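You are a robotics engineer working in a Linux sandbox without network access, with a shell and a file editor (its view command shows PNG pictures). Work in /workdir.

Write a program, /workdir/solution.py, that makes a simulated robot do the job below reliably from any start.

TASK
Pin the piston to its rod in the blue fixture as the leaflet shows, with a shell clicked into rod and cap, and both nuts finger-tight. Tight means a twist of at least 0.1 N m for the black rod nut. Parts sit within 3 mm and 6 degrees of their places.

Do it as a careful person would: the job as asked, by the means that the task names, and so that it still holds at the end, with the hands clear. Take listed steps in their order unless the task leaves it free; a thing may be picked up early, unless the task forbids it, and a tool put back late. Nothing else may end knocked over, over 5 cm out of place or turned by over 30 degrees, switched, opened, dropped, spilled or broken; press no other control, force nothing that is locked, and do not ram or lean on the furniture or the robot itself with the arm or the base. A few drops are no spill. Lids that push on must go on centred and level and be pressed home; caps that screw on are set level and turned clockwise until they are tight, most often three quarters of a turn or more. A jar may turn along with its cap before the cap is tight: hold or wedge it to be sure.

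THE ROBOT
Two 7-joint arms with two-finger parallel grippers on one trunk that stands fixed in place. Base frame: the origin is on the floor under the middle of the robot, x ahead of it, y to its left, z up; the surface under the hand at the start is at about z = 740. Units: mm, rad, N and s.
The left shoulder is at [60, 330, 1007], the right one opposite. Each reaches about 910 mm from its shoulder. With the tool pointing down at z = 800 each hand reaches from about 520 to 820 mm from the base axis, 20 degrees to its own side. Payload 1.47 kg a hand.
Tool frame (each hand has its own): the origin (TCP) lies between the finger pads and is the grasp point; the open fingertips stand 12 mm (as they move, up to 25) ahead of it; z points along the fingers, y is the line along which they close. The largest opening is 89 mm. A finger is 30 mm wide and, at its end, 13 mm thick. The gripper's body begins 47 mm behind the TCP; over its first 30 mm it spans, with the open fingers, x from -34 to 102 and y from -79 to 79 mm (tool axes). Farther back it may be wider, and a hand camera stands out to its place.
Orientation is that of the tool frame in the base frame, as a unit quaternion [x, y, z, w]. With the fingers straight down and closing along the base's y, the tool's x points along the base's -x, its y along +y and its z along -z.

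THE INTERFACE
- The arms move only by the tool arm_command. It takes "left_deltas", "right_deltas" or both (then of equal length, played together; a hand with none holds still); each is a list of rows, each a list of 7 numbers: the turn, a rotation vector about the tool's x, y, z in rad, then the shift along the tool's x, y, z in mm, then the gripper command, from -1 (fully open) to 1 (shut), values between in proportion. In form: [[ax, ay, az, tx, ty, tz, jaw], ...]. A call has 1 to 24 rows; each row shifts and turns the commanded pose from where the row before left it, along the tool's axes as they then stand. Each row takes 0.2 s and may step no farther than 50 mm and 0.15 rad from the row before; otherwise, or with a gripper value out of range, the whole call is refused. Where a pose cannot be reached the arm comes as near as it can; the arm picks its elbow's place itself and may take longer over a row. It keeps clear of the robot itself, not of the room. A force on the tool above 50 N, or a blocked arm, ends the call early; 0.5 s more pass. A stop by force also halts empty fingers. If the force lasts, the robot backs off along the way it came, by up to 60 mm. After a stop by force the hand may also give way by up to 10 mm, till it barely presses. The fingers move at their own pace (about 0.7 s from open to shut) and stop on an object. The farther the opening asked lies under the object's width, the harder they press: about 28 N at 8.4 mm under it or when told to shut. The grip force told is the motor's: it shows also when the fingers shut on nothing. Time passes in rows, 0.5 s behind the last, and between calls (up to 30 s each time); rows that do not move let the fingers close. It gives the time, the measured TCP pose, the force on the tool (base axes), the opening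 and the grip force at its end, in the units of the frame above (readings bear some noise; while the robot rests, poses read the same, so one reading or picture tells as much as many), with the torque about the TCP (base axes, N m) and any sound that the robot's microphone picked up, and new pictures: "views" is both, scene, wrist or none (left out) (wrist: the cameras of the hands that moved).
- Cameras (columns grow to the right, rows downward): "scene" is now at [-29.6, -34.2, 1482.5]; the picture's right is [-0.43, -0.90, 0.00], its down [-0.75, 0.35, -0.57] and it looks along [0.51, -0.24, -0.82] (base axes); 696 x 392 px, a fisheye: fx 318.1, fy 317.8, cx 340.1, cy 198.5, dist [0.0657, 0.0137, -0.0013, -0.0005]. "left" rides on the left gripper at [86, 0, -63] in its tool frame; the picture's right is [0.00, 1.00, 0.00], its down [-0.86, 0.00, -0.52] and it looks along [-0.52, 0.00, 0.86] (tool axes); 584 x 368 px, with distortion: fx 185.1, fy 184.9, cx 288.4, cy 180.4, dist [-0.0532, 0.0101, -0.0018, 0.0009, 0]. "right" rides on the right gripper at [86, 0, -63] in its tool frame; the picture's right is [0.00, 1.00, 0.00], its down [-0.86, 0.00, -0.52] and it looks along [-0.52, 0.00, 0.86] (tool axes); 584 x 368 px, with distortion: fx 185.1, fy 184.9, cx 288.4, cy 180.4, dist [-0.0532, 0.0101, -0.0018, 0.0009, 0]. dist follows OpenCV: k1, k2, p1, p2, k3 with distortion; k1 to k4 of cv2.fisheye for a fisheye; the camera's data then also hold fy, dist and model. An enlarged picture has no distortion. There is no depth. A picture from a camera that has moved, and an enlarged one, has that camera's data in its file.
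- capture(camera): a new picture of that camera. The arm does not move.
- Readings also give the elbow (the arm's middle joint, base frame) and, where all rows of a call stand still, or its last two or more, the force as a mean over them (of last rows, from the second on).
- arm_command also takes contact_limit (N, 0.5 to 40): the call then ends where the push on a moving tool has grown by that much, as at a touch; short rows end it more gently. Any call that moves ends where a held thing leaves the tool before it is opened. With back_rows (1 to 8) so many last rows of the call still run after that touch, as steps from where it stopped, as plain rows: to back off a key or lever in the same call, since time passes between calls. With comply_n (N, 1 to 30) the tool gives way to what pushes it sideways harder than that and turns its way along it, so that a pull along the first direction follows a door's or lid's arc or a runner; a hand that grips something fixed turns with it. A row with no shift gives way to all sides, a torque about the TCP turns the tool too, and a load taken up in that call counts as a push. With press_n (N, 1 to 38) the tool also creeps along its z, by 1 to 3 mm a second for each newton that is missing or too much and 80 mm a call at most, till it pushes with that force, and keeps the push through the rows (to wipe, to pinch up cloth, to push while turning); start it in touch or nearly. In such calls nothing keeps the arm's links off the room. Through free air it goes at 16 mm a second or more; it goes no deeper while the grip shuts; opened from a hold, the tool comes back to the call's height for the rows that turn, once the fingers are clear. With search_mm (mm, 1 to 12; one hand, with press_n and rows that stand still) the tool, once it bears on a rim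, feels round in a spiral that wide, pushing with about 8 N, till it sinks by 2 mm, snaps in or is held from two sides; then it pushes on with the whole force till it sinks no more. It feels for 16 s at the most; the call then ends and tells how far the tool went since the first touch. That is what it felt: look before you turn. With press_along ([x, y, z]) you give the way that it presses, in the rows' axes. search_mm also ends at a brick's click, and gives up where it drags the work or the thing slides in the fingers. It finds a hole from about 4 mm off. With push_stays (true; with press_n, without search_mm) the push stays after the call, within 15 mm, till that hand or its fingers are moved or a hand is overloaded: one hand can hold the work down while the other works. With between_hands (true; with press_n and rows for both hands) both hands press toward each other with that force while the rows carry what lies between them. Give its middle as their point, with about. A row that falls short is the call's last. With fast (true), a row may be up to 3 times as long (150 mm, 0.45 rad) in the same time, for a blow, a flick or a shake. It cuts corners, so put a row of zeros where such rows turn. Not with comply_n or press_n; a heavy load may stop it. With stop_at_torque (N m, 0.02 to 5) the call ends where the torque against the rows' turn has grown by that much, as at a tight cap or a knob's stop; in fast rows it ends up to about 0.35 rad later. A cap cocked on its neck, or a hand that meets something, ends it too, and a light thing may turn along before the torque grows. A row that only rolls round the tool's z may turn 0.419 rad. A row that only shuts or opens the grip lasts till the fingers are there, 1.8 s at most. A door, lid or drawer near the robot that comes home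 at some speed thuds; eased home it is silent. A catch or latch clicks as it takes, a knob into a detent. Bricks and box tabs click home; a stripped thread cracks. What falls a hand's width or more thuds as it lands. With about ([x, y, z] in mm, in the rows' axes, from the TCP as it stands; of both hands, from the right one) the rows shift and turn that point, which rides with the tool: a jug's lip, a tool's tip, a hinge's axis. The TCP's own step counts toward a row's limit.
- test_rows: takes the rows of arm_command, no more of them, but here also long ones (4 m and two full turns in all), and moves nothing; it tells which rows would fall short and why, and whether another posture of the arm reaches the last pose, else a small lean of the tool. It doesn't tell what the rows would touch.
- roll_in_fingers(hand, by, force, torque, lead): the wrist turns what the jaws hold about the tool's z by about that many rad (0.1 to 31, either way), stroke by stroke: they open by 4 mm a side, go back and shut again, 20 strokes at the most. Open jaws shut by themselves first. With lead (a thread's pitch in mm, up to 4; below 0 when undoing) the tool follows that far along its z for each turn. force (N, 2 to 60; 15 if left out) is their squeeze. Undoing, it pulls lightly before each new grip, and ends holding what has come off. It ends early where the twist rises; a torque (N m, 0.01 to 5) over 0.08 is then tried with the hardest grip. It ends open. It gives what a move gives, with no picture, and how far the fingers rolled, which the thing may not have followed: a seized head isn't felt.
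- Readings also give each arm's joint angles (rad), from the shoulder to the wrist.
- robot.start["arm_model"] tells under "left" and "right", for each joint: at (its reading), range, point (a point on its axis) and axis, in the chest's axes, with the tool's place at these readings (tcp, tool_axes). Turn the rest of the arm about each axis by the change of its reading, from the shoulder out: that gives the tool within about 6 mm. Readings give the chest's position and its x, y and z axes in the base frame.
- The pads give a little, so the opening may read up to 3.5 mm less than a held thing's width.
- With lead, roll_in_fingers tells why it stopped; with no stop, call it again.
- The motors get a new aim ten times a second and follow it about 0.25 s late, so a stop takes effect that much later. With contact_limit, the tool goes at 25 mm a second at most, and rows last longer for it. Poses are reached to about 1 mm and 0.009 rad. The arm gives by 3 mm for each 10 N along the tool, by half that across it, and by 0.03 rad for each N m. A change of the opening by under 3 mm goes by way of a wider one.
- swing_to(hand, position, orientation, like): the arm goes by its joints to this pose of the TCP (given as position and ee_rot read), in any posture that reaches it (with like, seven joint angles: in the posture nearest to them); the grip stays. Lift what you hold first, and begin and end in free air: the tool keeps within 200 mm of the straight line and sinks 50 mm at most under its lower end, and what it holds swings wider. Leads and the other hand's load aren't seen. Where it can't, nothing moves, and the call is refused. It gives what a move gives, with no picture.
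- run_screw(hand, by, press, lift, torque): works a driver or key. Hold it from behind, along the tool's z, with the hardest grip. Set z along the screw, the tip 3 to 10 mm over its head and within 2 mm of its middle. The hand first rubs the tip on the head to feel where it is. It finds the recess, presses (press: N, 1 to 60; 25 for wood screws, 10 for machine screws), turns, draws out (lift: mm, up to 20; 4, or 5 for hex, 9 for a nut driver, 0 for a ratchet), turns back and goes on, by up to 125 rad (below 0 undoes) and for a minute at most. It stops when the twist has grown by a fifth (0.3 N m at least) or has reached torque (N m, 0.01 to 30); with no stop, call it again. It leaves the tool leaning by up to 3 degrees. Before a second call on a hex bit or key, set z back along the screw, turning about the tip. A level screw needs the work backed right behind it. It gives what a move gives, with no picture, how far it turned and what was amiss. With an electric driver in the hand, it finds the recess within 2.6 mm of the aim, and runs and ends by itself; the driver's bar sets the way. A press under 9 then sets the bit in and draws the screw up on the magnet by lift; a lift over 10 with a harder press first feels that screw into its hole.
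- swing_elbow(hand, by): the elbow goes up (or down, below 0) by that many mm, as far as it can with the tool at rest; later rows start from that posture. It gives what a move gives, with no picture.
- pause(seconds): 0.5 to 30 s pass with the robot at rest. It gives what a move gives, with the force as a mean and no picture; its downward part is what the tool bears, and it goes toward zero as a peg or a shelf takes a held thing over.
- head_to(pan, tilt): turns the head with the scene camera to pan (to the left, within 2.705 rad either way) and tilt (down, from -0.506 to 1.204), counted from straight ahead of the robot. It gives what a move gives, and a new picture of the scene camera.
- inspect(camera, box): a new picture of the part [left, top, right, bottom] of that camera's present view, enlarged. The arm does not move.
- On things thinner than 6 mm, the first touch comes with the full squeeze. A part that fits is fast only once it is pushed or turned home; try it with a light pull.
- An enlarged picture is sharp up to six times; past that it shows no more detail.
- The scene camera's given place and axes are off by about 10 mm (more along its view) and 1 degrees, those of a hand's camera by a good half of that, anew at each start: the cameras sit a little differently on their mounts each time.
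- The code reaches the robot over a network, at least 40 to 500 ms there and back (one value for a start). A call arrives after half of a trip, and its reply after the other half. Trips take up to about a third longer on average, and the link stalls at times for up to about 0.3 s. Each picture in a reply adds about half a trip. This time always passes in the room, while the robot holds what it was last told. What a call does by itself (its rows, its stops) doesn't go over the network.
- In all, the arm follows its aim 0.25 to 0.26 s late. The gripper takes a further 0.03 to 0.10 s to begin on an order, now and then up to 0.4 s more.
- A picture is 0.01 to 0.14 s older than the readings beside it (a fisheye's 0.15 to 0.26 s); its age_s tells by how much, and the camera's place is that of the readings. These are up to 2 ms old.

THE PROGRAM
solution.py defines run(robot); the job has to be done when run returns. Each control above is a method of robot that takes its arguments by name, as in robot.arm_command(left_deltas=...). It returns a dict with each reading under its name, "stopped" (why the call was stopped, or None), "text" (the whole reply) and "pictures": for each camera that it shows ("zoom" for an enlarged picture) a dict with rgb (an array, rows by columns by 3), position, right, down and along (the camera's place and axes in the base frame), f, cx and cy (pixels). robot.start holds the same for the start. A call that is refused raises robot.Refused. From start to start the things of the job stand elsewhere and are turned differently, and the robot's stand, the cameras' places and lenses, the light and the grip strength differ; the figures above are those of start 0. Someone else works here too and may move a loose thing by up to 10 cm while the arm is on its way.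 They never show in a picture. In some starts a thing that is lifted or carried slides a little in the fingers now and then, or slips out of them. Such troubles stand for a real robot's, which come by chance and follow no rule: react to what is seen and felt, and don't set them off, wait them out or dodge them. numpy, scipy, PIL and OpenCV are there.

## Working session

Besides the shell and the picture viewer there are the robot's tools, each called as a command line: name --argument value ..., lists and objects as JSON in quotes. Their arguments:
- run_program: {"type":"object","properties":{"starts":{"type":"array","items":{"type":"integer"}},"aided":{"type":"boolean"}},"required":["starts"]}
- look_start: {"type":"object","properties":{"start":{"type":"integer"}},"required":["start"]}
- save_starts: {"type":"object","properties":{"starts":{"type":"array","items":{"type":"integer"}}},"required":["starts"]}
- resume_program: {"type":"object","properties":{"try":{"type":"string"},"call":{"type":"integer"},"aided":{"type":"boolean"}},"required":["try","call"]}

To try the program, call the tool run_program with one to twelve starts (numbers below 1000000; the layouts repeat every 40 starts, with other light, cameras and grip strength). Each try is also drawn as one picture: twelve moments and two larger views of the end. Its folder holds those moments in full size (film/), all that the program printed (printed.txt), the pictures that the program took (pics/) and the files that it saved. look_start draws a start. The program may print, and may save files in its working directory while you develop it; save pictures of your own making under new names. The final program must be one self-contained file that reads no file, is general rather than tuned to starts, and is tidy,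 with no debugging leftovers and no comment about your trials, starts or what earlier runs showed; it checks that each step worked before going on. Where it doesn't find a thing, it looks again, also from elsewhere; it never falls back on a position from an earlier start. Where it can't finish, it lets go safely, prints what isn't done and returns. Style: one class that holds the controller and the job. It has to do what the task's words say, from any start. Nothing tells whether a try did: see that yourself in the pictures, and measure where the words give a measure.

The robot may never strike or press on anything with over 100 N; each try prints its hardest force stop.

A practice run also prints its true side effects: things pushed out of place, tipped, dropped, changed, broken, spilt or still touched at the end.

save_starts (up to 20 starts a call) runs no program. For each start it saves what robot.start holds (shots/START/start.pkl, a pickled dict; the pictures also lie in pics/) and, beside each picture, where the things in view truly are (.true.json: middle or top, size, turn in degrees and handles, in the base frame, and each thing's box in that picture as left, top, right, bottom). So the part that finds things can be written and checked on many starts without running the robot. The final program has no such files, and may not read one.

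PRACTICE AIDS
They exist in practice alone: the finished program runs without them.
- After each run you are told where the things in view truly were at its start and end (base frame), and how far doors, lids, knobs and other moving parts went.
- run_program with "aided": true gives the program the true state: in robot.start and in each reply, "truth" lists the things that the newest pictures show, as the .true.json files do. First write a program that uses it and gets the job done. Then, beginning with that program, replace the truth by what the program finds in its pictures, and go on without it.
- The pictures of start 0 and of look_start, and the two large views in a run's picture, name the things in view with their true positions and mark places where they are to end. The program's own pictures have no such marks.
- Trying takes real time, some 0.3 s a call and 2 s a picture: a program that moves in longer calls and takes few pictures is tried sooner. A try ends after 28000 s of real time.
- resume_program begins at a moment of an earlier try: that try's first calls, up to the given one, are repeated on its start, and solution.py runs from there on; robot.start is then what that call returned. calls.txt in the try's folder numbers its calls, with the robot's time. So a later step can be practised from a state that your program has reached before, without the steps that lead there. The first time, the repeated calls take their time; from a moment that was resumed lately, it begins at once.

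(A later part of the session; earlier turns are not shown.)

```bash
cd /workdir; cat src/c_vision.py; cat dev/harness.py dev/t_drop.py dev/t_all.py dev/drops.sh dev/sum.sh
```

```text
# ---------------------------------------------------------------- pictures

def colour_channels(rgb):
    """Brightness, redness and yellowness, on scales that make differences independent of the exposure."""
    light = np.log(cv2.GaussianBlur(rgb.astype(np.float32), (0, 0), 0.8) + 20)
    return np.dstack([light.mean(2), 2 * (light[..., 0] - light[..., 1]), 2 * (light[..., 1] - light[..., 2])])


def make_view(picture, correction, gap):
    """A picture of the hand's camera, with the corrected camera pose."""
    given = squared(picture['position'], [picture[axis] for axis in ('right', 'down', 'along')])
    return Record(rgb=picture['rgb'], channels=colour_channels(picture['rgb']), f=picture['f'],
                  centre=(picture['cx'], picture['cy']), bend=picture.get('dist'), given=given,
                  camera=given @ correction, tool=given @ inv(CAMERA), gap=round(gap, 1), ridges={})


def project(view, points):
    local = apply(inv(view.camera), points)
    flat = local[..., :2] / np.maximum(local[..., 2:], 1e-3)
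    if view.bend is not None:
        square = np.minimum((flat ** 2).sum(-1, keepdims=True), 9)
        flat = flat * (1 + view.bend[0] * square + view.bend[1] * square ** 2)
    return flat * view.f + view.centre


def inside(view, pixels, border=4):
    return ((pixels > border) & (pixels < np.array(view.rgb.shape[1::-1]) - 1 - border)).all(-1)


def sample(image, pixels, how=cv2.INTER_LINEAR):
    pixels = pixels.astype(np.float32)
    return cv2.remap(image, pixels[..., 0], pixels[..., 1], how, borderMode=cv2.BORDER_REPLICATE)


def magnification(view, point):
    """Pixels for each mm at that point."""
    return view.f / max(apply(inv(view.camera), point)[Z], 20)


def expected_edges(view, shape, pose, step, screens):
    """Where the shape's edges should show: their points, pixels and normals in the picture."""
    points, directions = outline(shape, pose, view.camera[:3, 3], step, screens)
    pixels = project(view, points)
    along = project(view, points + 0.1 * directions) - pixels
    normals = along[:, ::-1] * (-1, 1) / np.maximum(norm(along, axis=1), 1e-9)[:, None]
    keep = inside(view, pixels)
    return points[keep], pixels[keep], normals[keep]


def nearest_edges(view, pixels, normals, reach):
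    """For each expected edge: how far along its normal the likeliest real one lies, and how strong that is."""
    steps = np.arange(-int(reach) - 3, int(reach) + 4)
    across = pixels[:, None] + steps[:, None] * normals[:, None]
    along = normals[:, None, ::-1] * (1.5, -1.5)
    profile = sum(sample(view.channels, across + side * along, cv2.INTER_CUBIC) for side in (-1, 0, 1)) / 3
    slope = norm(profile[:, 2:] - profile[:, :-2], axis=2) / 2
    before, here, after = slope[:, :-2], slope[:, 1:-1], slope[:, 2:]
    peak = (here >= before) & (here > after) & (here > 0.012)
    place = np.where(peak, steps[2:-2] + 0.5 * (before - after) / np.minimum(before - 2 * here + after, -1e-9), 0)
    merit = peak * np.minimum(here, 0.1) ** 0.7 * np.exp(-2 * (place / reach) ** 2)
    best = np.arange(len(pixels)), merit.argmax(1)
    return place[best], here[best] * peak[best]


def ridge_maps(view, shrink):
    """Edge strength in twelve directions, in a picture shrunk by that factor."""
    if shrink not in view.ridges:
        small = cv2.GaussianBlur(view.channels, (0, 0), 0.5 * shrink)[::shrink, ::shrink]
        down, right = np.gradient(small, axis=(0, 1))
        slopes = np.array([norm(np.cos(a) * right + np.sin(a) * down, axis=2) for a in np.arange(12) * np.pi / 12])
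        ridges = np.maximum(slopes - 1.5 * np.roll(slopes, 6, axis=0) - 0.01, 0)
        view.ridges[shrink] = (ridges / (ridges + 0.06)).astype(np.float32)
    return view.ridges[shrink]


def slide(view, shape, pose, reach, screens=(), plane=None):
    """Slides the shape (within the plane that has this normal) to where its edges fit best. Gives pose and merit."""
    middle = apply(pose, shape.points.mean(0))
    scale = magnification(view, middle)
    shrink = max(2, int(round(0.8 * scale)))
    size = norm(np.ptp(shape.points, axis=0))
    _, pixels, normals = expected_edges(view, shape, pose, max(1.5, size / 30), screens)
    if len(pixels) < 12:
        return pose, 0.0
    ridges, span = ridge_maps(view, shrink), int(reach * scale / shrink) + 1
    columns, rows = np.round(pixels / shrink).astype(int).T
    directions = np.round(np.arctan2(normals[:, 1], normals[:, 0]) * 12 / np.pi).astype(int) % 12
    total = np.zeros((2 * span + 1, 2 * span + 1), np.float32)
    for direction, row, column in zip(directions, rows, columns):
        top, left = max(0, span - row), max(0, span - column)
        window = ridges[direction, row - span + top:row + span + 1, column - span + left:column + span + 1]
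        total[top:top + window.shape[0], left:left + window.shape[1]] += window
    row, column = np.unravel_index(total.argmax(), total.shape)
    pixel = project(view, middle) + shrink * np.array([column - span, row - span])
    eye, ray = view.camera[:3, 3], view.camera[:3, :3] @ np.r_[(pixel - view.centre) / view.f, 1]
    plane = ray if plane is None else plane
    return frame(eye + ray * ((middle - eye) @ plane) / (ray @ plane) - middle) @ pose, total.max() / len(pixels)


def fit(views, shape, pose, spread, screens=(), basis=None, reaches=(1.6, 0.9, 0.5, 0.4)):
    """Refines a pose on the edges in the views.

    spread tells how far (mm, degrees) the pose may be off along and about the axes of basis. The result holds the
    pose, the share of the expected edges that were found, how many there were, and the weight of the measurement.
    """
    middle = apply(pose, shape.points.mean(0))
    basis = frame(middle) if basis is None else basis
    prior = np.diag(1 / np.r_[spread[:3], np.radians(spread[3:])] ** 2)
    size = norm(np.ptp(shape.points, axis=0))
    step, credit = np.clip(size / 70, 0.5, 2), min(12 * size, 1500)
    total, result = np.zeros(6), Record(pose=pose, share=0.0, count=0, weight=np.zeros((6, 6)))
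    for reach in reaches:
        slopes, misses, strengths, limits = [], [], [], []
        for view in views:
            points, pixels, normals = expected_edges(view, shape, result.pose, step, screens(view))
            if len(points) < 12:
                continue
            scale = magnification(view, middle)
            miss, strength = nearest_edges(view, pixels, normals, max(reach * scale, 2))
            local = apply(inv(view.camera), points)
            push = np.c_[normals, -(normals * local[:, :2]).sum(1) / local[:, 2]] * view.f / local[:, 2:] / scale
            push = push @ view.camera[:3, :3].T @ basis[:3, :3]
            slopes.append(np.c_[push, np.cross(apply(inv(basis), points), push)])
            misses.append(miss / scale)
            strengths.append(strength)
            limits.append(np.full(len(miss), max(0.45, 1.3 / scale)))
        if not slopes:
            return result
        slopes, misses, strengths, limits = map(np.concatenate, (slopes, misses, strengths, limits))
        change = np.zeros(6)
        for _ in range(5):
            trust = np.minimum(strengths / 0.06, 1) / (1 + ((misses - slopes @ change) / (reach / 2.5)) ** 2)
            weighted = slopes.T * trust * credit / max(len(trust), 100)
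            change = np.linalg.solve(weighted @ slopes + prior, weighted @ misses - prior @ total)
        total += change
        found = (strengths > 0.02) & (abs(misses - slopes @ change) < limits)
        result = Record(pose=basis @ twist(total) @ inv(basis) @ pose, share=found.mean(), count=len(found),
                        weight=weighted @ slopes)
    return result


def find_mat(view):
    """Where the fixture stands, judged by the red mat; None if no mat shows."""
    cell, rim = 4, 8
    xs, ys = np.arange(100, 1000, cell), np.arange(-900, 300, cell)
    points = np.stack(np.broadcast_arrays(xs[:, None], ys, TABLE), -1)
    pixels = project(view, points)
    light, red, _ = np.moveaxis(sample(view.channels, pixels), -1, 0)
    votes = np.where(red > 0.4, 1, -1) * (inside(view, pixels) & (light > np.log(55)))
    mat = np.ones(((MAT[1] - MAT[0]) // cell, (MAT[3] - MAT[2]) // cell))
    pattern = np.pad(mat, rim, constant_values=-1).astype(np.float32)
    merit = cv2.matchTemplate(votes.astype(np.float32), pattern, cv2.TM_CCORR)
    i, j = np.unravel_index(merit.argmax(), merit.shape)
    return shift(xs[i + rim] - MAT[0], ys[j + rim] - MAT[2], TABLE) if merit.max() > 0.35 * mat.size else None


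def solve_camera(sightings, fingers, bench):
    """The camera's true place on the hand and the fixture's pose, from fits of the fixture and the fingers.

    Each fit is a (view, result) pair whose weight refers to the axes of the thing that was fitted.
    """
    def whitener(result, noise):
        scatter = inv(result.weight + 1e-3 * np.eye(6)) + np.diag(np.repeat(noise, 3) ** 2)
        return inv(np.linalg.cholesky(scatter))

    def errors(values):
        correction, fixture = twist(values[:6]), bench @ twist(values[6:])
        rows = [values / np.array([8, 8, 8, 0.015, 0.015, 0.015, 50, 50, 0.3, 1e-4, 1e-4, 0.05])]
        for pairs, noise in ((sightings, (0.3, 0.0007)), (fingers, (0.1, 0.002))):
            for view, result in pairs:
                seen = view.given @ correction @ inv(view.camera) @ result.pose
                rows.append(whitener(result, noise) @ untwist(inv(view.tool if pairs is fingers else fixture) @ seen))
        return np.concatenate(rows)

    bench = frame((*bench[:2, 3], TABLE)) @ turn(Z, np.degrees(untwist(bench)[5]))
    values = np.zeros(12)
    for _ in range(4):
        now = errors(values)
        slopes = np.array([errors(values + 1e-5 * unit) - now for unit in np.eye(12)]).T / 1e-5
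        values -= np.linalg.lstsq(slopes, now, rcond=None)[0]
    return twist(values[:6]), bench @ twist(values[6:]), np.sqrt(np.mean(errors(values) ** 2))


def join_views(views):
    """One picture made of enlarged ones that were taken from the same place."""
    f = max(view.f for view in views)
    corners = np.concatenate([(np.array([(0, 0), view.rgb.shape[1::-1]]) - view.centre) * f / view.f for view in views])
    centre, size = -corners.min(0), tuple(np.ptp(corners, axis=0).astype(int).tolist())
    total = 0
    for view in views:
        scale = f / view.f
        rows, columns = (np.minimum(np.arange(n), np.arange(n)[::-1]) + 1e-3 for n in view.rgb.shape[:2])
        weighted = np.dstack([view.rgb, np.ones(view.rgb.shape[:2])]) * np.minimum(rows[:, None], columns)[..., None]
        total = total + cv2.warpAffine(weighted, np.c_[scale * np.eye(2), centre - scale * np.array(view.centre)], size)
    rgb = (total[..., :3] / np.maximum(total[..., 3:], 1e-6)).astype(np.uint8)
    return Record(**{**vars(views[0]), 'rgb': rgb, 'channels': colour_channels(rgb), 'f': f, 'centre': centre,
                     'ridges': {}})


def silhouette(view, shape, pose, grow):
    """A window of the picture, the pixels in it that the shape covers, and these grown by so many pixels."""
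    pixels = np.round(project(view, apply(pose, shape.points))).astype(np.int32)
    low = np.clip(pixels.min(0) - grow, 0, np.array(view.rgb.shape[1::-1]) - 1)
    high = np.clip(pixels.max(0) + grow + 1, low + 1, view.rgb.shape[1::-1])
    mask = np.zeros((high - low)[::-1], np.uint8)
    for corners in (pixels - low).astype(np.int32)[shape.faces]:
        cv2.fillConvexPoly(mask, corners, 1)
    return np.s_[low[1]:high[1], low[0]:high[0]], mask > 0, cv2.dilate(mask, np.ones((2 * grow + 1,) * 2)) > 0


def blank_out(maps, view, shape, pose):
    window, _, grown = silhouette(view, shape, pose, 3)
    for marks in maps.values():
        marks[window][grown] = 0


def on_plane(view, pixels, level):
    """Where the rays through the pixels meet a level plane."""
    rays = np.insert((pixels - view.centre) / view.f, 2, 1, axis=-1) @ view.camera[:3, :3].T
    return view.camera[:3, 3] + rays * (level - view.camera[Z, 3]) / np.minimum(rays[..., 2:], -1e-3)


def colour_maps(view, bench):
    """Where steel and copper stand out against the table, and where they could."""
    pixels = np.dstack(np.indices(view.rgb.shape[:2])[::-1])
    x, y, _ = np.moveaxis(apply(inv(bench), on_plane(view, pixels, bench[Z, 3])), -1, 0)
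    free = (view.rgb.any(-1) & (x > MAT[0] + 2) & (x < MAT[1] - 2) & (y > MAT[2] + 2)
            & (y < np.where(abs(x) < 43, 316, 276)))
    on_mat, beside = free & (y < MAT[3] - 2), free & (y > MAT[3] + 18)
    mat = np.median(view.channels[on_mat & (view.channels[..., 1] > 0.4)], 0)
    light, red, yellow = np.moveaxis(view.channels - mat, -1, 0)
    dark = light < (np.median(light[beside]) if beside.any() else 0.4) - 0.25
    copper = free & (red > -0.4) & (yellow > 0.27)
    shown = on_mat | (free & dark) | copper
    steel = shown & (red < -0.35)
    return dict(steel=steel, copper=copper, both=steel | copper, shown=shown, mat=on_mat)


def judge(view, kind, pose, maps, screens):
    """Fits a part that stands on something level, and rates how well its edges and its colour are borne out."""
    result = fit([view], kind.shape, pose, (3, 3, 0.2, 0.2, 0.2, 6), lambda _: screens,
                 reaches=(*np.geomspace(max(3, kind.size / 30), 2, 3), 1.3, 1))
    window, body, grown = silhouette(view, kind.shape, result.pose, 6)
    colour, shown, rim = maps[kind.colour][window], maps['shown'][window], grown & ~body
    cover = (colour & body).sum() / max((shown & body).sum(), 0.5 * body.sum(), 1)
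    result.merit = result.share * cover * (1 - (colour & rim).sum() / max(rim.sum(), 1))
    return result


def candidates(view, kind, maps, screens, level):
    """Likely poses of a part on the table, in any of the ways that it can rest."""
    size = kind.size * view.f / (view.camera[Z, 3] - level)
    near, around = (cv2.blur(maps[kind.colour].astype(np.float32), (int(share * size),) * 2) for share in (0.6, 1.4))
    density = near - around
    for _ in range(kind.spots):
        row, column = np.unravel_index(density.argmax(), density.shape)
        if density[row, column] < 0.04:
            return
        cv2.circle(density, (int(column), int(row)), int(0.6 * size), 0, -1)
        for rank, rest in enumerate(kind.rests + kind.falls):
            middle = apply(rest, kind.middle)
            spot = on_plane(view, np.array([column, row]), level + middle[Z]) - (0, 0, middle[Z])
            tries = [slide(view, kind.shape, frame(spot) @ turn(Z, yaw) @ shift(*-middle[:2]) @ rest, 0.3 * kind.size,
                           screens, plane=np.eye(3)[Z]) for yaw in headings(kind, rest, min(15, 900 / kind.size))]
            for pose, _ in sorted(tries, key=lambda found: -found[1])[:2]:
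                yield pose, rank


def without(view, things):
    """The view with these (shape, pose) pairs blacked out."""
    rgb = view.rgb.copy()
    for thing in things:
        blank_out(dict(rgb=rgb), view, *thing)
    return Record(**{**vars(view), 'rgb': rgb, 'ridges': {}})


def changes(view, earlier, level):
    """Positive where the view differs from an earlier one from that place, negative where not, 0 where unknown."""
    there = project(earlier, on_plane(view, np.dstack(np.indices(view.rgb.shape[:2])[::-1]), level))
    old, near = sample(earlier.channels, there), np.ones((5, 5))
    old += np.median(view.channels - old, (0, 1))
    excess = np.maximum(view.channels - cv2.dilate(old, near), cv2.erode(old, near) - view.channels).max(2)
    known = sample(earlier.rgb, there).any(2) & view.rgb.any(2) & inside(earlier, there)
    return np.clip(10 * (excess - 0.18), -0.6, 1) * cv2.erode(known.astype(np.uint8), near, iterations=2)


def tumble(views, marks, kind, bench, random):
    """Poses, turned any way, in which a part covers most of what is marked in the views, each with its mean mark."""
    corners = kind.shape.points[kind.shape.faces] - kind.middle
    areas = norm(np.cross(corners[:, 1] - corners[:, 0], corners[:, 2] - corners[:, 0]), axis=1) / 2
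    skin = random.dirichlet((1, 1, 1), (500, 1)) @ corners[random.choice(len(areas), 500, p=areas / areas.sum())]
    shrinks = [np.sqrt(areas.sum() / 500) * view.f / (view.camera[Z, 3] - bench[Z, 3]) for view in views]
    marks = [np.pad(cv2.resize(mark.astype(np.float32), None, None, 1 / shrink, 1 / shrink, cv2.INTER_AREA), 1)
             for mark, shrink in zip(marks, shrinks)]

    def covered(points, maps):
        total = count = 0
        for view, mark, shrink in zip(views, maps, shrinks):
            pixels = (project(view, points) / shrink + 1).astype(int)
            cells = np.sort(np.ravel_multi_index((pixels[..., 1], pixels[..., 0]), mark.shape, mode='clip'))
            fresh = np.diff(cells, prepend=-1) != 0
            total, count = total + (mark.ravel()[cells] * fresh).sum(-1), count + fresh.sum(-1)
        return total, count

    spots = apply(bench, random.uniform((-295, -227, 0), (170, 320, 180), (300000, 1, 3)))
    merit = covered(spots, [np.sqrt(cv2.GaussianBlur(mark.clip(0), (0, 0), 3)) for mark in marks])[0]
    for _ in range(6):
        places, turns = spots[[merit.argmax()] * 100, 0], Rotation.from_quat(random.normal(size=(100, 4))).as_matrix()
        merit[norm(spots[:, 0] - places[0], axis=1) < 15 + 0.25 * kind.size] = 0
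        for keep, spread in zip(np.geomspace(100, 5, 20).round().astype(int), np.geomspace(0.6, 0.05, 20)):
            size = len(places), 600 // len(places), 6
            steps = random.normal(0, spread, size) * (random.random(size) < 0.6)
            steps[:, 0] = 0
            places = places[:, None] + 0.2 * kind.size * steps[..., :3]
            turns = turns[:, None] @ Rotation.from_rotvec(steps[..., 3:].reshape(-1, 3)).as_matrix().reshape(
                len(turns), -1, 3, 3)
            total, count = covered(skin[:, 0] @ turns.swapaxes(2, 3) + places[:, :, None], marks)
            chains = np.argsort(-total.max(1))[:keep]
            best = chains, total.argmax(1)[chains]
            places, turns = places[best], turns[best]
        for place, axes, cover in zip(places, turns, (total / count)[best]):
            yield frame(place, axes) @ frame(-kind.middle), cover


# ================================================================ DEV HARNESS
import pickle, time, base64, zlib, traceback
np.set_printoptions(precision=2, suppress=True, linewidth=200)
import builtins
TRACE = open('trace.txt', 'w')
def print(*a, **k):
    builtins.print(*a, file=TRACE, flush=True)
def tell(*a):
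    print(*a); builtins.print(*a)
def d6(T):
    w = untwist(T); return np.r_[w[:3], np.degrees(w[3:])]
TRUE_NAMES = {'piston':'piston','connecting rod':'rod','piston pin':'pin','rod cap':'cap','bearing shell':'shell','black rod nut':'nut'}
def desc(T):
    z=T[:3,2]; x=T[:3,0]; return f"t{np.degrees(np.arccos(np.clip(-z[2],-1,1))):.0f}a{np.degrees(np.arctan2(z[1],z[0])) if z[2]>-.999 else np.degrees(np.arctan2(x[1],x[0])):.0f}{'U' if x[2]>-.01 else 'D'}"
class Dev(PistonJob):
    ncall = 0
    log = []
    quiet = False
    def call(self, control, **a):
        t0 = time.process_time()
        try:
            r = super().call(control, **a)
        except self.robot.Refused as e:
            print('   REFUSED', control, e, {k: np.array(v).round(3).tolist() for k, v in a.items() if k in ('position', 'orientation', 'like')}, 'from', self.joints(), self.reading()[:3, 3]); raise
        self.ncall += 1
        if control == 'roll_in_fingers' and not hasattr(self, 'kk'): self.kk = 1; print(list(r), r['stopped'])
        if 'truth' in r: self.truth = r['truth']
        if control in ('inspect', 'capture'):
            pic = r['pictures']['zoom' if control == 'inspect' else a['camera']]
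            self.log.append(dict(n=self.ncall, pic={k: v for k, v in pic.items() if k != 'rgb'}, gap=self.gap(), tag=getattr(self, 'tag', ''), truth=r.get('truth'),
                                 correction=self.correction, bench=self.bench, reading=self.reading(), q=self.joints(),
                                 parts=[(p.name, p.pose, p.in_hand if p is self.held else None, p.place) for p in self.parts]))
            print(f'  [{self.ncall}] {control} {getattr(self, "tag", "")}')
        else:
            rows = a.get('right_deltas') or a.get('left_deltas') or []
            o = {k: v for k, v in a.items() if 'deltas' not in k and k not in ('hand', 'position', 'orientation', 'like')}
            T = self.tool() if self.bench is None else inv(self.bench) @ self.tool()
            extra = ''
            if control == 'swing_to': extra = f"dq {abs(self.joints() - a.get('like', 0)).max():.2f} q {self.joints()}"
            txt = r.get('text', '')
            notes = [l for l in txt.split('\n') if l and not l.startswith(('time', 'left_', 'right_', 'chest', 'head', 'right joints allow', 'left joints allow'))]
            print(f"  [{self.ncall}] t{r['time']:.0f} {control[:5]} n{len(rows)} {o or ''} at {T[:3, 3]} F{np.array(r['right_force'])} M{np.array(r['right_torque'])} gap {r['right_finger_gap']} {extra} {' | '.join(notes).replace('the force on the tool changed by as much as was asked', 'TOUCH').replace('(right hand)', '')[:500]}")
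        return r
    def glide(self, target):
        super().glide(target); print('   glide err', d6(inv(frame(target[:3, 3])) @ self.tool() @ inv(target) @ frame(target[:3, 3])))
    def feel(self, target, limit, step=1.5):
        r = super().feel(target, limit, step)
        if self.held and (r or step < 4): print('>> felt', r, self.held.name, d6(inv(self.bench) @ self.load()))
        return r
    def measure(self, part, spread, *a, **k):
        self.tag = ('wide ' if k.get('reach') else 'hand ' if part is self.held else 'see ') + part.name
        pose = self.load() if part is self.held else part.pose
        r = super().measure(part, spread, *a, **k)
        ref = self.tool() if part is self.held else frame(pose[:3, 3], self.bench[:3, :3])
        self.log[-1]['fit'] = r.pose; self.log[-1]['part'] = [i for i, p in enumerate(self.parts) if p is part][0]
        print(f'>> {self.tag} share {r.share:.2f} n{r.count} change', d6(inv(ref) @ r.pose @ inv(pose) @ ref), 'at', d6(inv(self.bench) @ r.pose), self.true(part.name))
        return r
    def attempt(self, step):
        label = getattr(step, '__name__', '').strip('<>') + str(8 - len(self.parts) + sum(bool(p.place) for p in self.parts))
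        self.label = label
        if self.bench is not None: self.snapshot(label)
        r = super().attempt(step)
        if step == self.get_ready: print('correction', d6(self.correction), 'bench', d6(self.bench))
        if not r: tell('gave up', label)
        return r
    def distrust_grip(self):
        super().distrust_grip()
        if self.bench is not None: self.snapshot(f'trouble{self.ncall}')
    def true(self, name):
        return [(apply(inv(self.bench), t['centre']).round(1).tolist(), t['yaw'], t['tilt']) for t in getattr(self, 'truth', None) or [] if TRUE_NAMES.get(t['name']) == name]
    def survey(self):
        self.tag = 'over'; r = super().survey()
        print('>> survey', ' '.join(p.name + ' MISSING' if p.pose is None else f"{p.name}{apply(inv(self.bench) @ p.pose, p.kind.middle).round()}{'' if p.pose[2, 2] > .9 or p.name == 'rod' else '(TURNED)'}" for p in self.parts if not p.place))
        return r
    def hunt(self, part, views):
        t0 = time.process_time(); T = super().hunt(part, views)
        pickle.dump(dict(part=part.number, parts=[(p.number, p.name, p.pose, p.place) for p in self.parts], joins=self.joins, bench=self.bench, last=len(self.log), lookouts=list(views), found=T), open(f'hunt_{self.ncall}_{part.number}.pkl', 'wb'))
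        print('HUNT', part.name, None if T is None else (apply(inv(self.bench) @ T, part.kind.middle).round(), d6(inv(self.bench) @ T)[3:].round()), f'{time.process_time() - t0:.0f}s')
        return T
    def plan(self, part, *a, **k):
        t0 = time.process_time(); r = super().plan(part, *a, **k)
        print('>> plan', part.name, r and f"cost {r.cost:.1f} {r.grip.name} {desc(r.way[1])} -> {'LAY' + str(d6(inv(self.bench) @ r.laying[-1])) if r.laying is not None else desc(r.put[-2])}", f'{time.process_time() - t0:.1f}s')
        return r
    def sight_fixture(self):
        self.tag = 'fix'; return super().sight_fixture()
    def sight_fingers(self):
        self.tag = 'fingers'; v, r = super().sight_fingers(); print('share', r.share, r.count, d6(inv(v.tool) @ r.pose)); return v, r
    def snapshot(self, label):
        state = dict(correction=self.correction, bias=self.biases, bench=self.bench, jaw=self.jaw, ncall=self.ncall, arm=vars(self.arm),
                     lens={k: v for k, v in self.lens.items() if k != 'rgb'}, parts=[(p.number, p.name, p.pose, p.place) for p in self.parts], joins=self.joins,
                     held=self.held and (self.held.number, self.held.in_hand, vars(self.grip)), way_out=self.way_out, q=self.joints())
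        pickle.dump(state, open(f'state_{label}.pkl', 'wb')); print('== snapshot', label, 'call', self.ncall)
    joins = ()
    def join(self, host, part, pose):
        self.joins = (*self.joins, (host.number, part.number, pose)); super().join(host, part, pose)
    def dump(self):
        pickle.dump(self.log, open('log.pkl', 'wb'))
def restore(robot, path):
    st = pickle.load(open('/workdir/runs/' + path + '.pkl', 'rb'))
    s0 = pickle.load(open('/workdir/shots/0/start.pkl', 'rb'))
    now = dict(robot.start)
    class R:
        Refused = robot.Refused
        start = {**s0, **{k: v for k, v in now.items() if k != 'pictures'}}
        def __getattr__(self, k): return getattr(robot, k)
    j = Dev(R()); j.arm = Record(**st['arm']); j.lens = dict(st['lens'], rgb=s0['pictures']['right']['rgb'])
    j.correction, j.biases, j.bench, j.jaw, j.ncall = st['correction'], st['bias'], st['bench'], st['jaw'], st['ncall']
    put_back(j, st); j.aimed = j.tool()
    return j
def put_back(j, st):
    P = list(j.parts)
    for h, p, T in st['joins']: j.join(P[h], P[p], T)
    for n, _, T, place in st['parts']: P[n].pose, P[n].place = T, place
    j.surveyed = True; j.way_out = st['way_out']
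    if st['held']:
        n, T, g = st['held']; j.held = P[n]; j.held.in_hand = T; j.grip = Record(**g)
TRIES = 9
class Stress(Dev):
    fuse = None; P = 0.45
    def __init__(self, robot):
        super().__init__(robot); self.dice = np.random.default_rng(int(time.time() * 1e3) % 2**31); self.seen = {}
    def grasp(self, part, grip):
        super().grasp(part, grip)
        self.fuse = self.dice.uniform(0.3, 13) if self.dice.random() < self.P else None
    def tidy_up(self):
        super().tidy_up()
        self.lost = getattr(self, 'lost', 0) + 1 if any(p.pose is None for p in self.parts) else 0
        if self.lost >= 3: raise KeyError('lost for good')
    def release(self):
        self.fuse = None; super().release()
    def call(self, control, **a):
        rows = a.get('right_deltas'); drop = False
        if self.held and self.fuse is not None and 'contact_limit' not in a and 'press_n' not in a and control in ('arm_command', 'swing_to'):
            cost = 1.0 if rows is None else 0.2 * len(rows) + 0.5
            if self.fuse < cost:
                drop = True
                if rows: a['right_deltas'] = rows[:max(1, int(self.fuse / 0.2))]
            self.fuse -= cost
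        r = super().call(control, **a)
        if drop:
            self.fuse = None; print('DROP', self.held.name, d6(inv(self.bench) @ self.load()))
            super().call('arm_command', right_deltas=[[0, 0, 0, 0, 0, 0, max(-1, 1 - (self.grip.width + 25) / 44.5)]])
            r = super().call('arm_command', right_deltas=[[0, 0, 0, 0, 0, 0, 1]]); self.dropped = self.held.name
        if control == 'inspect':
            for t in r.get('truth') or []:
                if t['name'] in TRUE_NAMES: self.seen[TRUE_NAMES[t['name']], tuple(np.round(np.array(t['centre']) / 3))] = t
        return r
    def survey(self):
        self.seen = {}; r = super().survey()
        if getattr(self, 'dropped', None):
            print('LANDED', self.dropped, [(apply(inv(self.bench), t['centre']).round().tolist(), t['yaw'], t['tilt']) for (n, _), t in self.seen.items() if n == self.dropped]); self.dropped = None
        return r
def run(robot):
    j = Stress(robot); t0 = time.time()
    try: j.work()
    except Exception as e:
        print(traceback.format_exc()); tell(repr(e))
    j.dump(); print('wall', time.time() - t0, 'cpu', time.process_time())
TRIES = 5
def run(robot):
    j = Dev(robot); t0 = time.time()
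    try: j.work()
    except Exception as e:
        print(traceback.format_exc()); tell(repr(e))
    j.dump(); print('wall', time.time() - t0, 'cpu', time.process_time())
#!/bin/bash
for d in $(ls -d runs/$1_start* | sort -t t -k3 -n); do echo "== ${d#*start}"; grep -E "^DROP|^LANDED|^HUNT|Trouble|Not done|is done|Error|^  \[" $d/trace.txt | awk '/^  \[/{n=$1; next} {print n, $0}' | grep -v "has slipped" | sed -E 's/  +/ /g; s/\.[0-9]+//g; s/Trouble: (the )?//; s/Not done.*/NOT DONE/' | uniq -f1 -c | sed -E 's/^ *1 //; s/^ *([0-9]+) /x\1 /' | cut -c1-170; done
#!/bin/bash
# usage: sum.sh RUNNUMBER : troubles by step
for d in $(ls -d runs/$1_start* | sort -t t -k3 -n); do echo -n "${d#*start}: "; grep -E "Trouble|== snapshot|Not done|is done|Error|thud|pop|crack" $d/trace.txt | sed -E 's/^ *\[([0-9]+)\].*heard: ([a-z, ]*).*/{\1 \2}/; s/== snapshot trouble([0-9]+).*/@\1/; s/== snapshot (seat_|line_)?([a-z_]*)([0-9]+) .*/|\2/; s/Trouble: (the )?//; s/Not done.*/NOT DONE/' | tr '\n' ' ' | sed 's/|lambda/|nut/g; s/|make_room//'; echo; done
```

```bash
cd /workdir; cat src/b_models.py
```

```text
# ---------------------------------------------------------------- the hand

CAMERA = shift(86, 0, -63) @ turn(Y, -31.231) @ turn(Z, 90)
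WIDEST = 89.0


def fingertip(gap):
    """How far the fingertips stand ahead of the TCP at this opening."""
    return np.sqrt(54.7 ** 2 - (gap / 2 - 9.2) ** 2) - 30.1


@lru_cache(maxsize=None)
def hand_boxes(gap):
    y, tip = gap / 2, fingertip(gap)
    return blocks([
        *block_pair(-15.3, 15.3, y, y + 7.1, tip - 42, tip),
        *block_pair(-8, 8, y + 6, y + 14, tip - 42, tip - 7),
        *block_pair(-15, 15, y + 3, y + 19, tip - 47, tip - 37, margin=1),
        *block_pair(-15, 15, y + 3, y + 28, tip - 64, tip - 47, margin=2),
        *block_pair(-8, 8, 52, 79, -85, -38, margin=3),
        block(-22, 22, -54, 54, -75, -45, margin=3), block(-30, 30, -54, 54, -110, -75, margin=3),
        block(-36, 36, -54, 54, -150, -110, margin=3),
        block(-57, -30, -16, 16, -122, -80, margin=4),
        block(-14, 14, -16, 16, -28, 2, frame((83.5, 0, -70)) @ turn(Y, -38), margin=5),
        block(-6, 6, -6, 6, -70, 0, frame((88, 0, -88)) @ turn(Y, 54), margin=4)])


@lru_cache(maxsize=64)
def finger_shapes(gap):
    """The finger plates, to be seen, and all of the hand that can hide things from its camera."""
    y, tip = gap / 2, fingertip(gap)

    def plate(half, back, short, corner, y0, y1):
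        end = tip - short
        return prism([(-half, tip - back), (half, tip - back), (half, end - corner), (half - corner, end),
                      (corner - half, end), (-half, end - corner)], Y, y + y0, y + y1)

    plates = mirrored([plate(15.7, 39.4, 0, 2.2, 2.15, 7.15), plate(14.63, 38.3, 1.1, 1.9, 0.16, 2.15),
                       plate(7.5, 39.4, 7.2, 4, 7.15, 14.1)], Y)
    links = mirrored([cuboid(-16, 16, y + 1, y + 30, tip - 66, tip - 35), cuboid(-9, 9, 50, 80, -85, -37)], Y)
    links.append(cuboid(-24, 24, -56, 56, -80, -43))
    around = mirrored([cuboid(-16.1, 16.1, y - 0.2, y + 7.7, tip - 42, tip + 0.4),
                       cuboid(-8.5, 8.5, y + 6, y + 14.6, tip - 42, tip - 6.7)], Y)
    return Record(plates=mesh(plates), links=mesh(links), whole=mesh(around + links))


# ---------------------------------------------------------------- the bench, in the fixture's frame
# Its origin lies on the table under the assembled rod; x runs along the pin, toward the upright.

TABLE = 739.3
MAT = (-285, 110, -204, 235)
HOLDER = shift(-140, -100.5)
PISTON_SEAT, PIN_SEAT, ROD_SEAT = shift(0.8, 0, 3.6), shift(1.5, 0, 31.4), shift(z=153.3)
ROD_LENGTH, STUD_SPREAD, STUD_LENGTH, CAP_HEIGHT = 122.0, 32.0, 40.9, 26.5
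PITCH, THREAD = 1.25, 8.4   # a nut slips onto its stud until it is so far above the cap

FIXTURE = Record(
    shape=mesh([
        *mirrored([cuboid(-16.7, 39.7, 24.2, 37.6, 126.25, 135.45),
                   *mirrored([prism([(10.5, 135.45), (17.15, 135.45), (17.15, 143.5), (13.35, 143.5), (10.5, 139.45)],
                                    Y, 25, 38.1)], X),
                   prism([(-35.9, 42), (-16.2, 36.55), (30, 36.55), (30, 46.2), (-35.9, 46.2)], Z, 3.2, 13)], Y),
        cuboid(-41.2, 72, -58.2, 58.2, 0, 3.2), prism([(-60.15, 0), (-41.2, 0), (-41.2, 3.2)], Y, -40.3, 40.3),
        cuboid(39.7, 55.2, -37.6, 37.6, 3.2, 135.45), cuboid(29.75, 39.7, -11.7, 11.7, 23.1, 42.6),
        cuboid(39.6, 39.7, -30.2, 30.2, 79.4, 100.05)]),
    boxes=blocks([block(-60.5, 72.5, -58.5, 58.5, 0, 3.3), block(39.7, 55.5, -38, 38, 0, 135.5),
                  block(29.5, 40, -12, 12, 23, 45), *block_pair(-17, 40, 24, 38, 126, 135.5),
                  *block_pair(-17.3, 17.3, 24, 38, 135, 143.5), *block_pair(-36.5, 30, 36.5, 46.5, 0, 12.8)]))

PIN_HOLDER = Record(
    shape=mesh([cuboid(-12, 12, -26, 26, 0, 5), cuboid(-12, 12, -9.5, 9.5, 5, 24.7)]),
    boxes=blocks([block(-12, 12, -26, 26, 0, 8), block(-12, 12, -10.5, 10.5, 0, 24.7)]))

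SURROUNDINGS = blocks([
    block(-297, 400, -400, 900, -100, 0),                                  # table
    block(-900, 600, -400, -227, -100, 900),                               # side wall
    block(121, 400, -400, 900, 0, 85),                                     # ledge
    block(0, 100, -400, 900, -20, 500, shift(128, 0, 85) @ turn(Y, 35)),   # leaflets
    block(41, 125, 278, 900, 0, 118), block(-52, 6, 337, 900, 0, 50),      # next station
    block(-48, -16, 318, 340, 0, 8), block(-292, -78, 277, 900, 0, 16)])


# ---------------------------------------------------------------- the parts
# In each part's frame x runs along its bore (the nut's runs along z) and z points up as it stands in the fixture;
# cap and shell are drawn hollow side up.

def grips(closing, width, centre, tilts, depths, cost=0.0, name=''):
    """Grips that close along an axis on a centre, tilted about that axis, with the tips so deep past the centre."""
    found = []
    for tilt in tilts:
        for rank, depth in enumerate(depths):
            for side in (0, 180):
                pose = (frame(centre) @ closing @ hand_axes(0, tilt) @ turn(Z, side)
                        @ shift(z=depth - fingertip(width)))
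                found.append(Record(pose=pose, width=width, opening=min(WIDEST, width + 11.0),
                                    cost=cost + 0.4 * rank, name=name))
    return found


def corner_grips(closing, width, point, tilts, cost, ahead=8):
    """Tilted grips for things that lie low: the lower corners of the fingertips come down beside the point."""
    found = []
    for tilt in tilts:
        along = ahead * np.cos(np.radians(tilt)) * np.sign(tilt), 0, 15 * abs(np.sin(np.radians(tilt)))
        found += grips(closing, width, point + apply(closing, along), (tilt,), (0,), cost)
    return found


def turned_back(rest, offered):
    """Grips that were laid out for a part resting another way up, in the part's own frame."""
    return [Record(**{**vars(grip), 'pose': inv(rest) @ grip.pose}) for grip in offered]


def resting(shape, rotation, height=0):
    """The pose in which the shape, turned this way, has its lowest point at that height."""
    return shift(z=height - apply(rotation, shape.points)[:, Z].min()) @ rotation


def part_kind(pieces, boxes, rests, offered, falls=(), symmetry=(0, 180), colour='steel', spots=4):
    """A kind of part, with those of the offered grips for which the hand stays clear of the part itself.

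    rests are the ways in which it can be laid down, the right one first; falls are others in which it may land.
    """
    boxes = blocks(boxes)
    fitting = [grip for grip in offered
               if clearance(grip.pose @ np.array([shift(z=-back) for back in (0, 20, 40)]),
                            hand_boxes(grip.opening), boxes).min() > 1]
    shape = mesh(pieces)
    low, high = shape.points.min(0), shape.points.max(0)
    return Record(shape=shape, boxes=boxes, grips=fitting, symmetry=np.array([turn(Z, a) for a in symmetry]),
                  rests=[resting(shape, rest) for rest in rests], falls=[resting(shape, fall) for fall in falls],
                  middle=(low + high) / 2, size=norm(high - low), colour=colour, spots=spots)


def joined(kind, other, pose):
    """The kind of part that results when another is fixed to it in that pose."""
    shape = mesh([(kind.shape.points, kind.shape.faces), (apply(pose, other.shape.points), other.shape.faces)])
    boxes = gather([(kind.boxes, np.eye(4)), (other.boxes, pose)])
    return Record(**{**vars(kind), 'shape': shape, 'boxes': boxes, 'colour': 'both'})


def headings(kind, rest, step):
    """The turns about the vertical that give a part, resting this way, all of its different poses."""
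    span = 360 / len(kind.symmetry) if abs(rest[Z, Z]) > 0.9 else 360
    return np.linspace(0, span, int(np.ceil(span / step)), endpoint=False)


def settled(kind, pose, level):
    """The pose set exactly flat on a level surface, if the part rests on that."""
    up = pose[Z, :3].round()
    if norm(up - pose[Z, :3]) > 0.15 or abs(apply(pose, kind.shape.points)[:, Z].min() - level) > 4:
        return pose
    return resting(kind.shape, pose @ twist(np.r_[0, 0, 0, np.cross(up, pose[Z, :3])]), level)


ALONG_X, ALONG_Y = turn(Z, 90), np.eye(4)
UPRIGHT, ON_FACE, OVERTURNED, ON_SIDE = np.eye(4), turn(Y, 90), turn(Y, 180), turn(X, 103)
ALL_ROUND = range(-180, 180, 10)


def piston_kind():
    crown = lathe([(0.1, 0), (36, 0), (36, 15.65), (28.85, 15.65), (28.85, 11.15), (0.1, 11.15)], Z, count=36)
    skirts = mirrored([tube(32.2, 36, 15.65, 49.4, Z, arc=(48.2, 131.8), count=10)], Y)
    bosses = mirrored([tube(9.45, 14.5, 10.8, 28.9, X, (0, 27.6)),
                       *mirrored([cuboid(19.6, 23.25, 11, 26, 11.15, 43.5)], Y)], X)
    boxes = [block(-36, 36, -9.7, 9.7, 0, 16, turn(Z, a)) for a in range(0, 180, 30)]
    boxes += [block(-24, 24, -36, 36, 16, 49.5), block(-30.5, 30.5, -14.5, 14.5, 16, 42.5)]
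    offered = grips(ALONG_Y, 72, (0, 0, 34), ALL_ROUND, (13, 9), name='skirts')
    for angle in (-30, -15, 15, 30):
        offered += grips(turn(Z, angle), 72, (0, 0, 34), range(-45, 46, 15), (18, 12), cost=1.5)
    for angle in range(45, 136, 15):
        offered += grips(turn(Z, angle), 72, (0, 0, 10), (-30, -15, 0, 15, 30), (3, -2), cost=2.5)
    offered += grips(ALONG_X, 72, (0, 0, 6), range(45, 316, 15), (8,), cost=3)
    for grip in offered:
        grip.opening = 87.0
    return part_kind([crown, *skirts, *bosses], boxes, [UPRIGHT], offered)


def rod_kind():
    def arc(radius, angle):
        return radius * np.cos(angle), -radius * np.sin(angle)

    corner = np.arcsin(17.6 / 29)
    pairs = [((22, 0), (39.7, 0)), (arc(22, corner / 3), (39.7, -17.6)), (arc(22, corner * 2 / 3), (31, -17.6))]
    pairs += [(arc(22, a), arc(29, a)) for a in np.linspace(corner, np.pi / 2, 6)]
    pairs += [((-a[0], a[1]), (-b[0], b[1])) for a, b in pairs[-2::-1]]
    stud = post([(3.6, 0), (3.6, STUD_LENGTH - 1), (2.8, STUD_LENGTH)], (0, STUD_SPREAD), 12)
    pieces = [band(pairs, 9.65), tube(9.6, 13.55, -9.4, 9.4, X, (0, -122), count=20), *mirrored([stud], Y),
              prism([(-13.2, -23), (13.2, -23), (8.2, -116), (-8.2, -116)], X, -6.1, 6.1)]
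    boxes = [*block_pair(-10, 10, 22, 40, -18, 0), block(-10, 10, -22, 22, -29, -21),
             block(-6.7, 6.7, -12.7, 12.7, -109, -29), block(-9.5, 9.5, -13.5, 13.5, -135.5, -108.5),
             *block_pair(-4, 4, 28, 36, 0, STUD_LENGTH)]
    offered = grips(ALONG_Y, 80, (0, 0, -9), [s * t for t in range(40, 145, 5) for s in (1, -1)], (8, 4, 1),
                    name='ends')
    offered += grips(ALONG_Y, 23, (0, 0, -52), [s * t for t in range(30, 160, 10) for s in (1, -1)], (8, 4, 0),
                     cost=0.5)
    offered += grips(ALONG_X, 12.2, (0, 0, -52), range(46, 107, 15), (8,), cost=2.5)
    return part_kind(pieces, boxes, [ON_FACE], offered, falls=[turn(X, -76)])


def cap_kind():
    bore = [(22 * np.cos(a), -22 * np.sin(a)) for a in np.linspace(0, np.pi, 17)]
    pairs = [((y, z), (y, -28.15 if abs(y) < 21.9 else -CAP_HEIGHT)) for y, z in [(39.4, 0), *bore, (-39.4, 0)]]
    holes = [post([(4.4, z - 0.05), (4.4, z + 0.05)], (0, STUD_SPREAD)) for z in (0, -CAP_HEIGHT)]
    boxes = [*block_pair(-10, 10, 22, 40, -CAP_HEIGHT, 0), block(-10, 10, -22, 22, -29, -21)]
    offered = grips(ALONG_Y, 80, (0, 0, -11), range(-70, 71, 10), (9, 4, 0))
    offered += grips(ALONG_Y, 80, (0, 0, -18), range(80, 281, 10), (9, 4, 0))
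    offered += grips(ALONG_X, 20, (0, 0, -20), (-20, 0, 20), (7, 2), cost=0.5)
    offered += corner_grips(ALONG_X, 20, (0, 28, -23), range(-60, 61, 10), 2)
    offered += grips(ALONG_X, 20, (0, 0, -20), (160, 180, 200), (10, 5))
    return part_kind([band(pairs, 10), *mirrored(holes, Y)], boxes, [UPRIGHT, ON_FACE, OVERTURNED], offered, spots=6)


def shell_kind():
    offered = grips(ALONG_X, 17, (0, 0, -20.4), (0,), (0,), name='edges')
    offered += corner_grips(ALONG_X, 17, (0, 0, -20.4), (15, 30, 45), 1)
    offered += grips(ALONG_Y, 43, (0, 0, -3), range(-45, 46, 15), (7, 3), cost=2.5)
    offered += turned_back(ON_FACE, corner_grips(ALONG_Y, 43, (0, 0, -5), range(-70, 71, 10), 2.5, ahead=12))
    offered += grips(ALONG_X, 17, (0, 0, -20.4), range(120, 241, 10), (4,), cost=2.5)
    return part_kind([tube(19.7, 21.62, -8.45, 8.45, X, arc=(181, 359), count=20)],
                     [block(-8.5, 8.5, -21.7, 21.7, -21.7, 0)], [UPRIGHT, ON_FACE, OVERTURNED], offered, colour='copper')


def pin_kind():
    body = lathe([(5.8, -28.2), (7.8, -28.2), (9, -27), (9, 27), (7.8, 28.2), (5.8, 28.2)], X)
    offered = grips(ALONG_Y, 18, (0, 0, 0), (-30, 0, 30), (7, 2, -1), cost=1)
    offered += corner_grips(ALONG_X, 56.4, (0, 0, -5), range(0, 51, 5), 1.5)
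    for tilt in range(10, 65, 5):
        for aside in (8, 12):
            centre = apply(shift(-18) @ hand_axes(0, tilt), (-aside, 0, 0))
            offered += grips(ALONG_Y, 18, centre, (tilt,), (4,), name='end')
    return part_kind([body], [block(-28, 28, -9, 9, -9, 9)], [UPRIGHT], offered)


def pin_pushes():
    """Ways of pushing the pin's near end with a corner of the shut fingertips."""
    return [Record(pose=shift(-28, 0, -1) @ hand_axes(0, tilt) @ shift(-14.3, 0, 0.7 - fingertip(0)) @ turn(Z, side),
                   width=0.0, opening=0.0, cost=abs(tilt - 40) / 20) for tilt in range(20, 65, 5) for side in (0, 180)]


def shell_presses():
    """Ways of pressing the shut fingertips into the shell's hollow."""
    return [Record(pose=shift(z=-13.3) @ hand_axes(azimuth, 0) @ shift(z=-fingertip(0)), width=0.0, opening=0.0,
                   cost=0.0) for azimuth in (90, -90)]


def nut_kind():
    pieces = [post([(8.4, 0), (8.4, 2.1)], count=20), post([(7.42, 2.1), (7.42, 10.55)], count=6),
              post([(4.4, 10.5), (4.4, 10.6)]), post([(4.4, -0.05), (4.4, 0.05)])]
    offered = []
    for angle in range(-24, 25, 8):
        offered += grips(turn(Z, angle), 13, (0, 0, 4.5), (0,), (0,), cost=abs(angle) / 10, name='flats')
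        offered += corner_grips(turn(Z, angle), 13, (0, 0, 2.5), range(15, 61, 9), 1 + abs(angle) / 10)
    for rest, point in ((ON_SIDE, (0, -1, -5.5)), (OVERTURNED, (0, 0, -8))):
        offered += turned_back(rest, corner_grips(ALONG_X, 16.8, point, range(-45, 46, 15), 2.5, ahead=11))
    return part_kind(pieces, [block(-8.5, 8.5, -8.5, 8.5, 0, 2.2), block(-7.5, 7.5, -7, 7, 0, 10.5)],
                     [UPRIGHT, OVERTURNED, ON_SIDE], offered, symmetry=range(0, 360, 60), spots=12)
```

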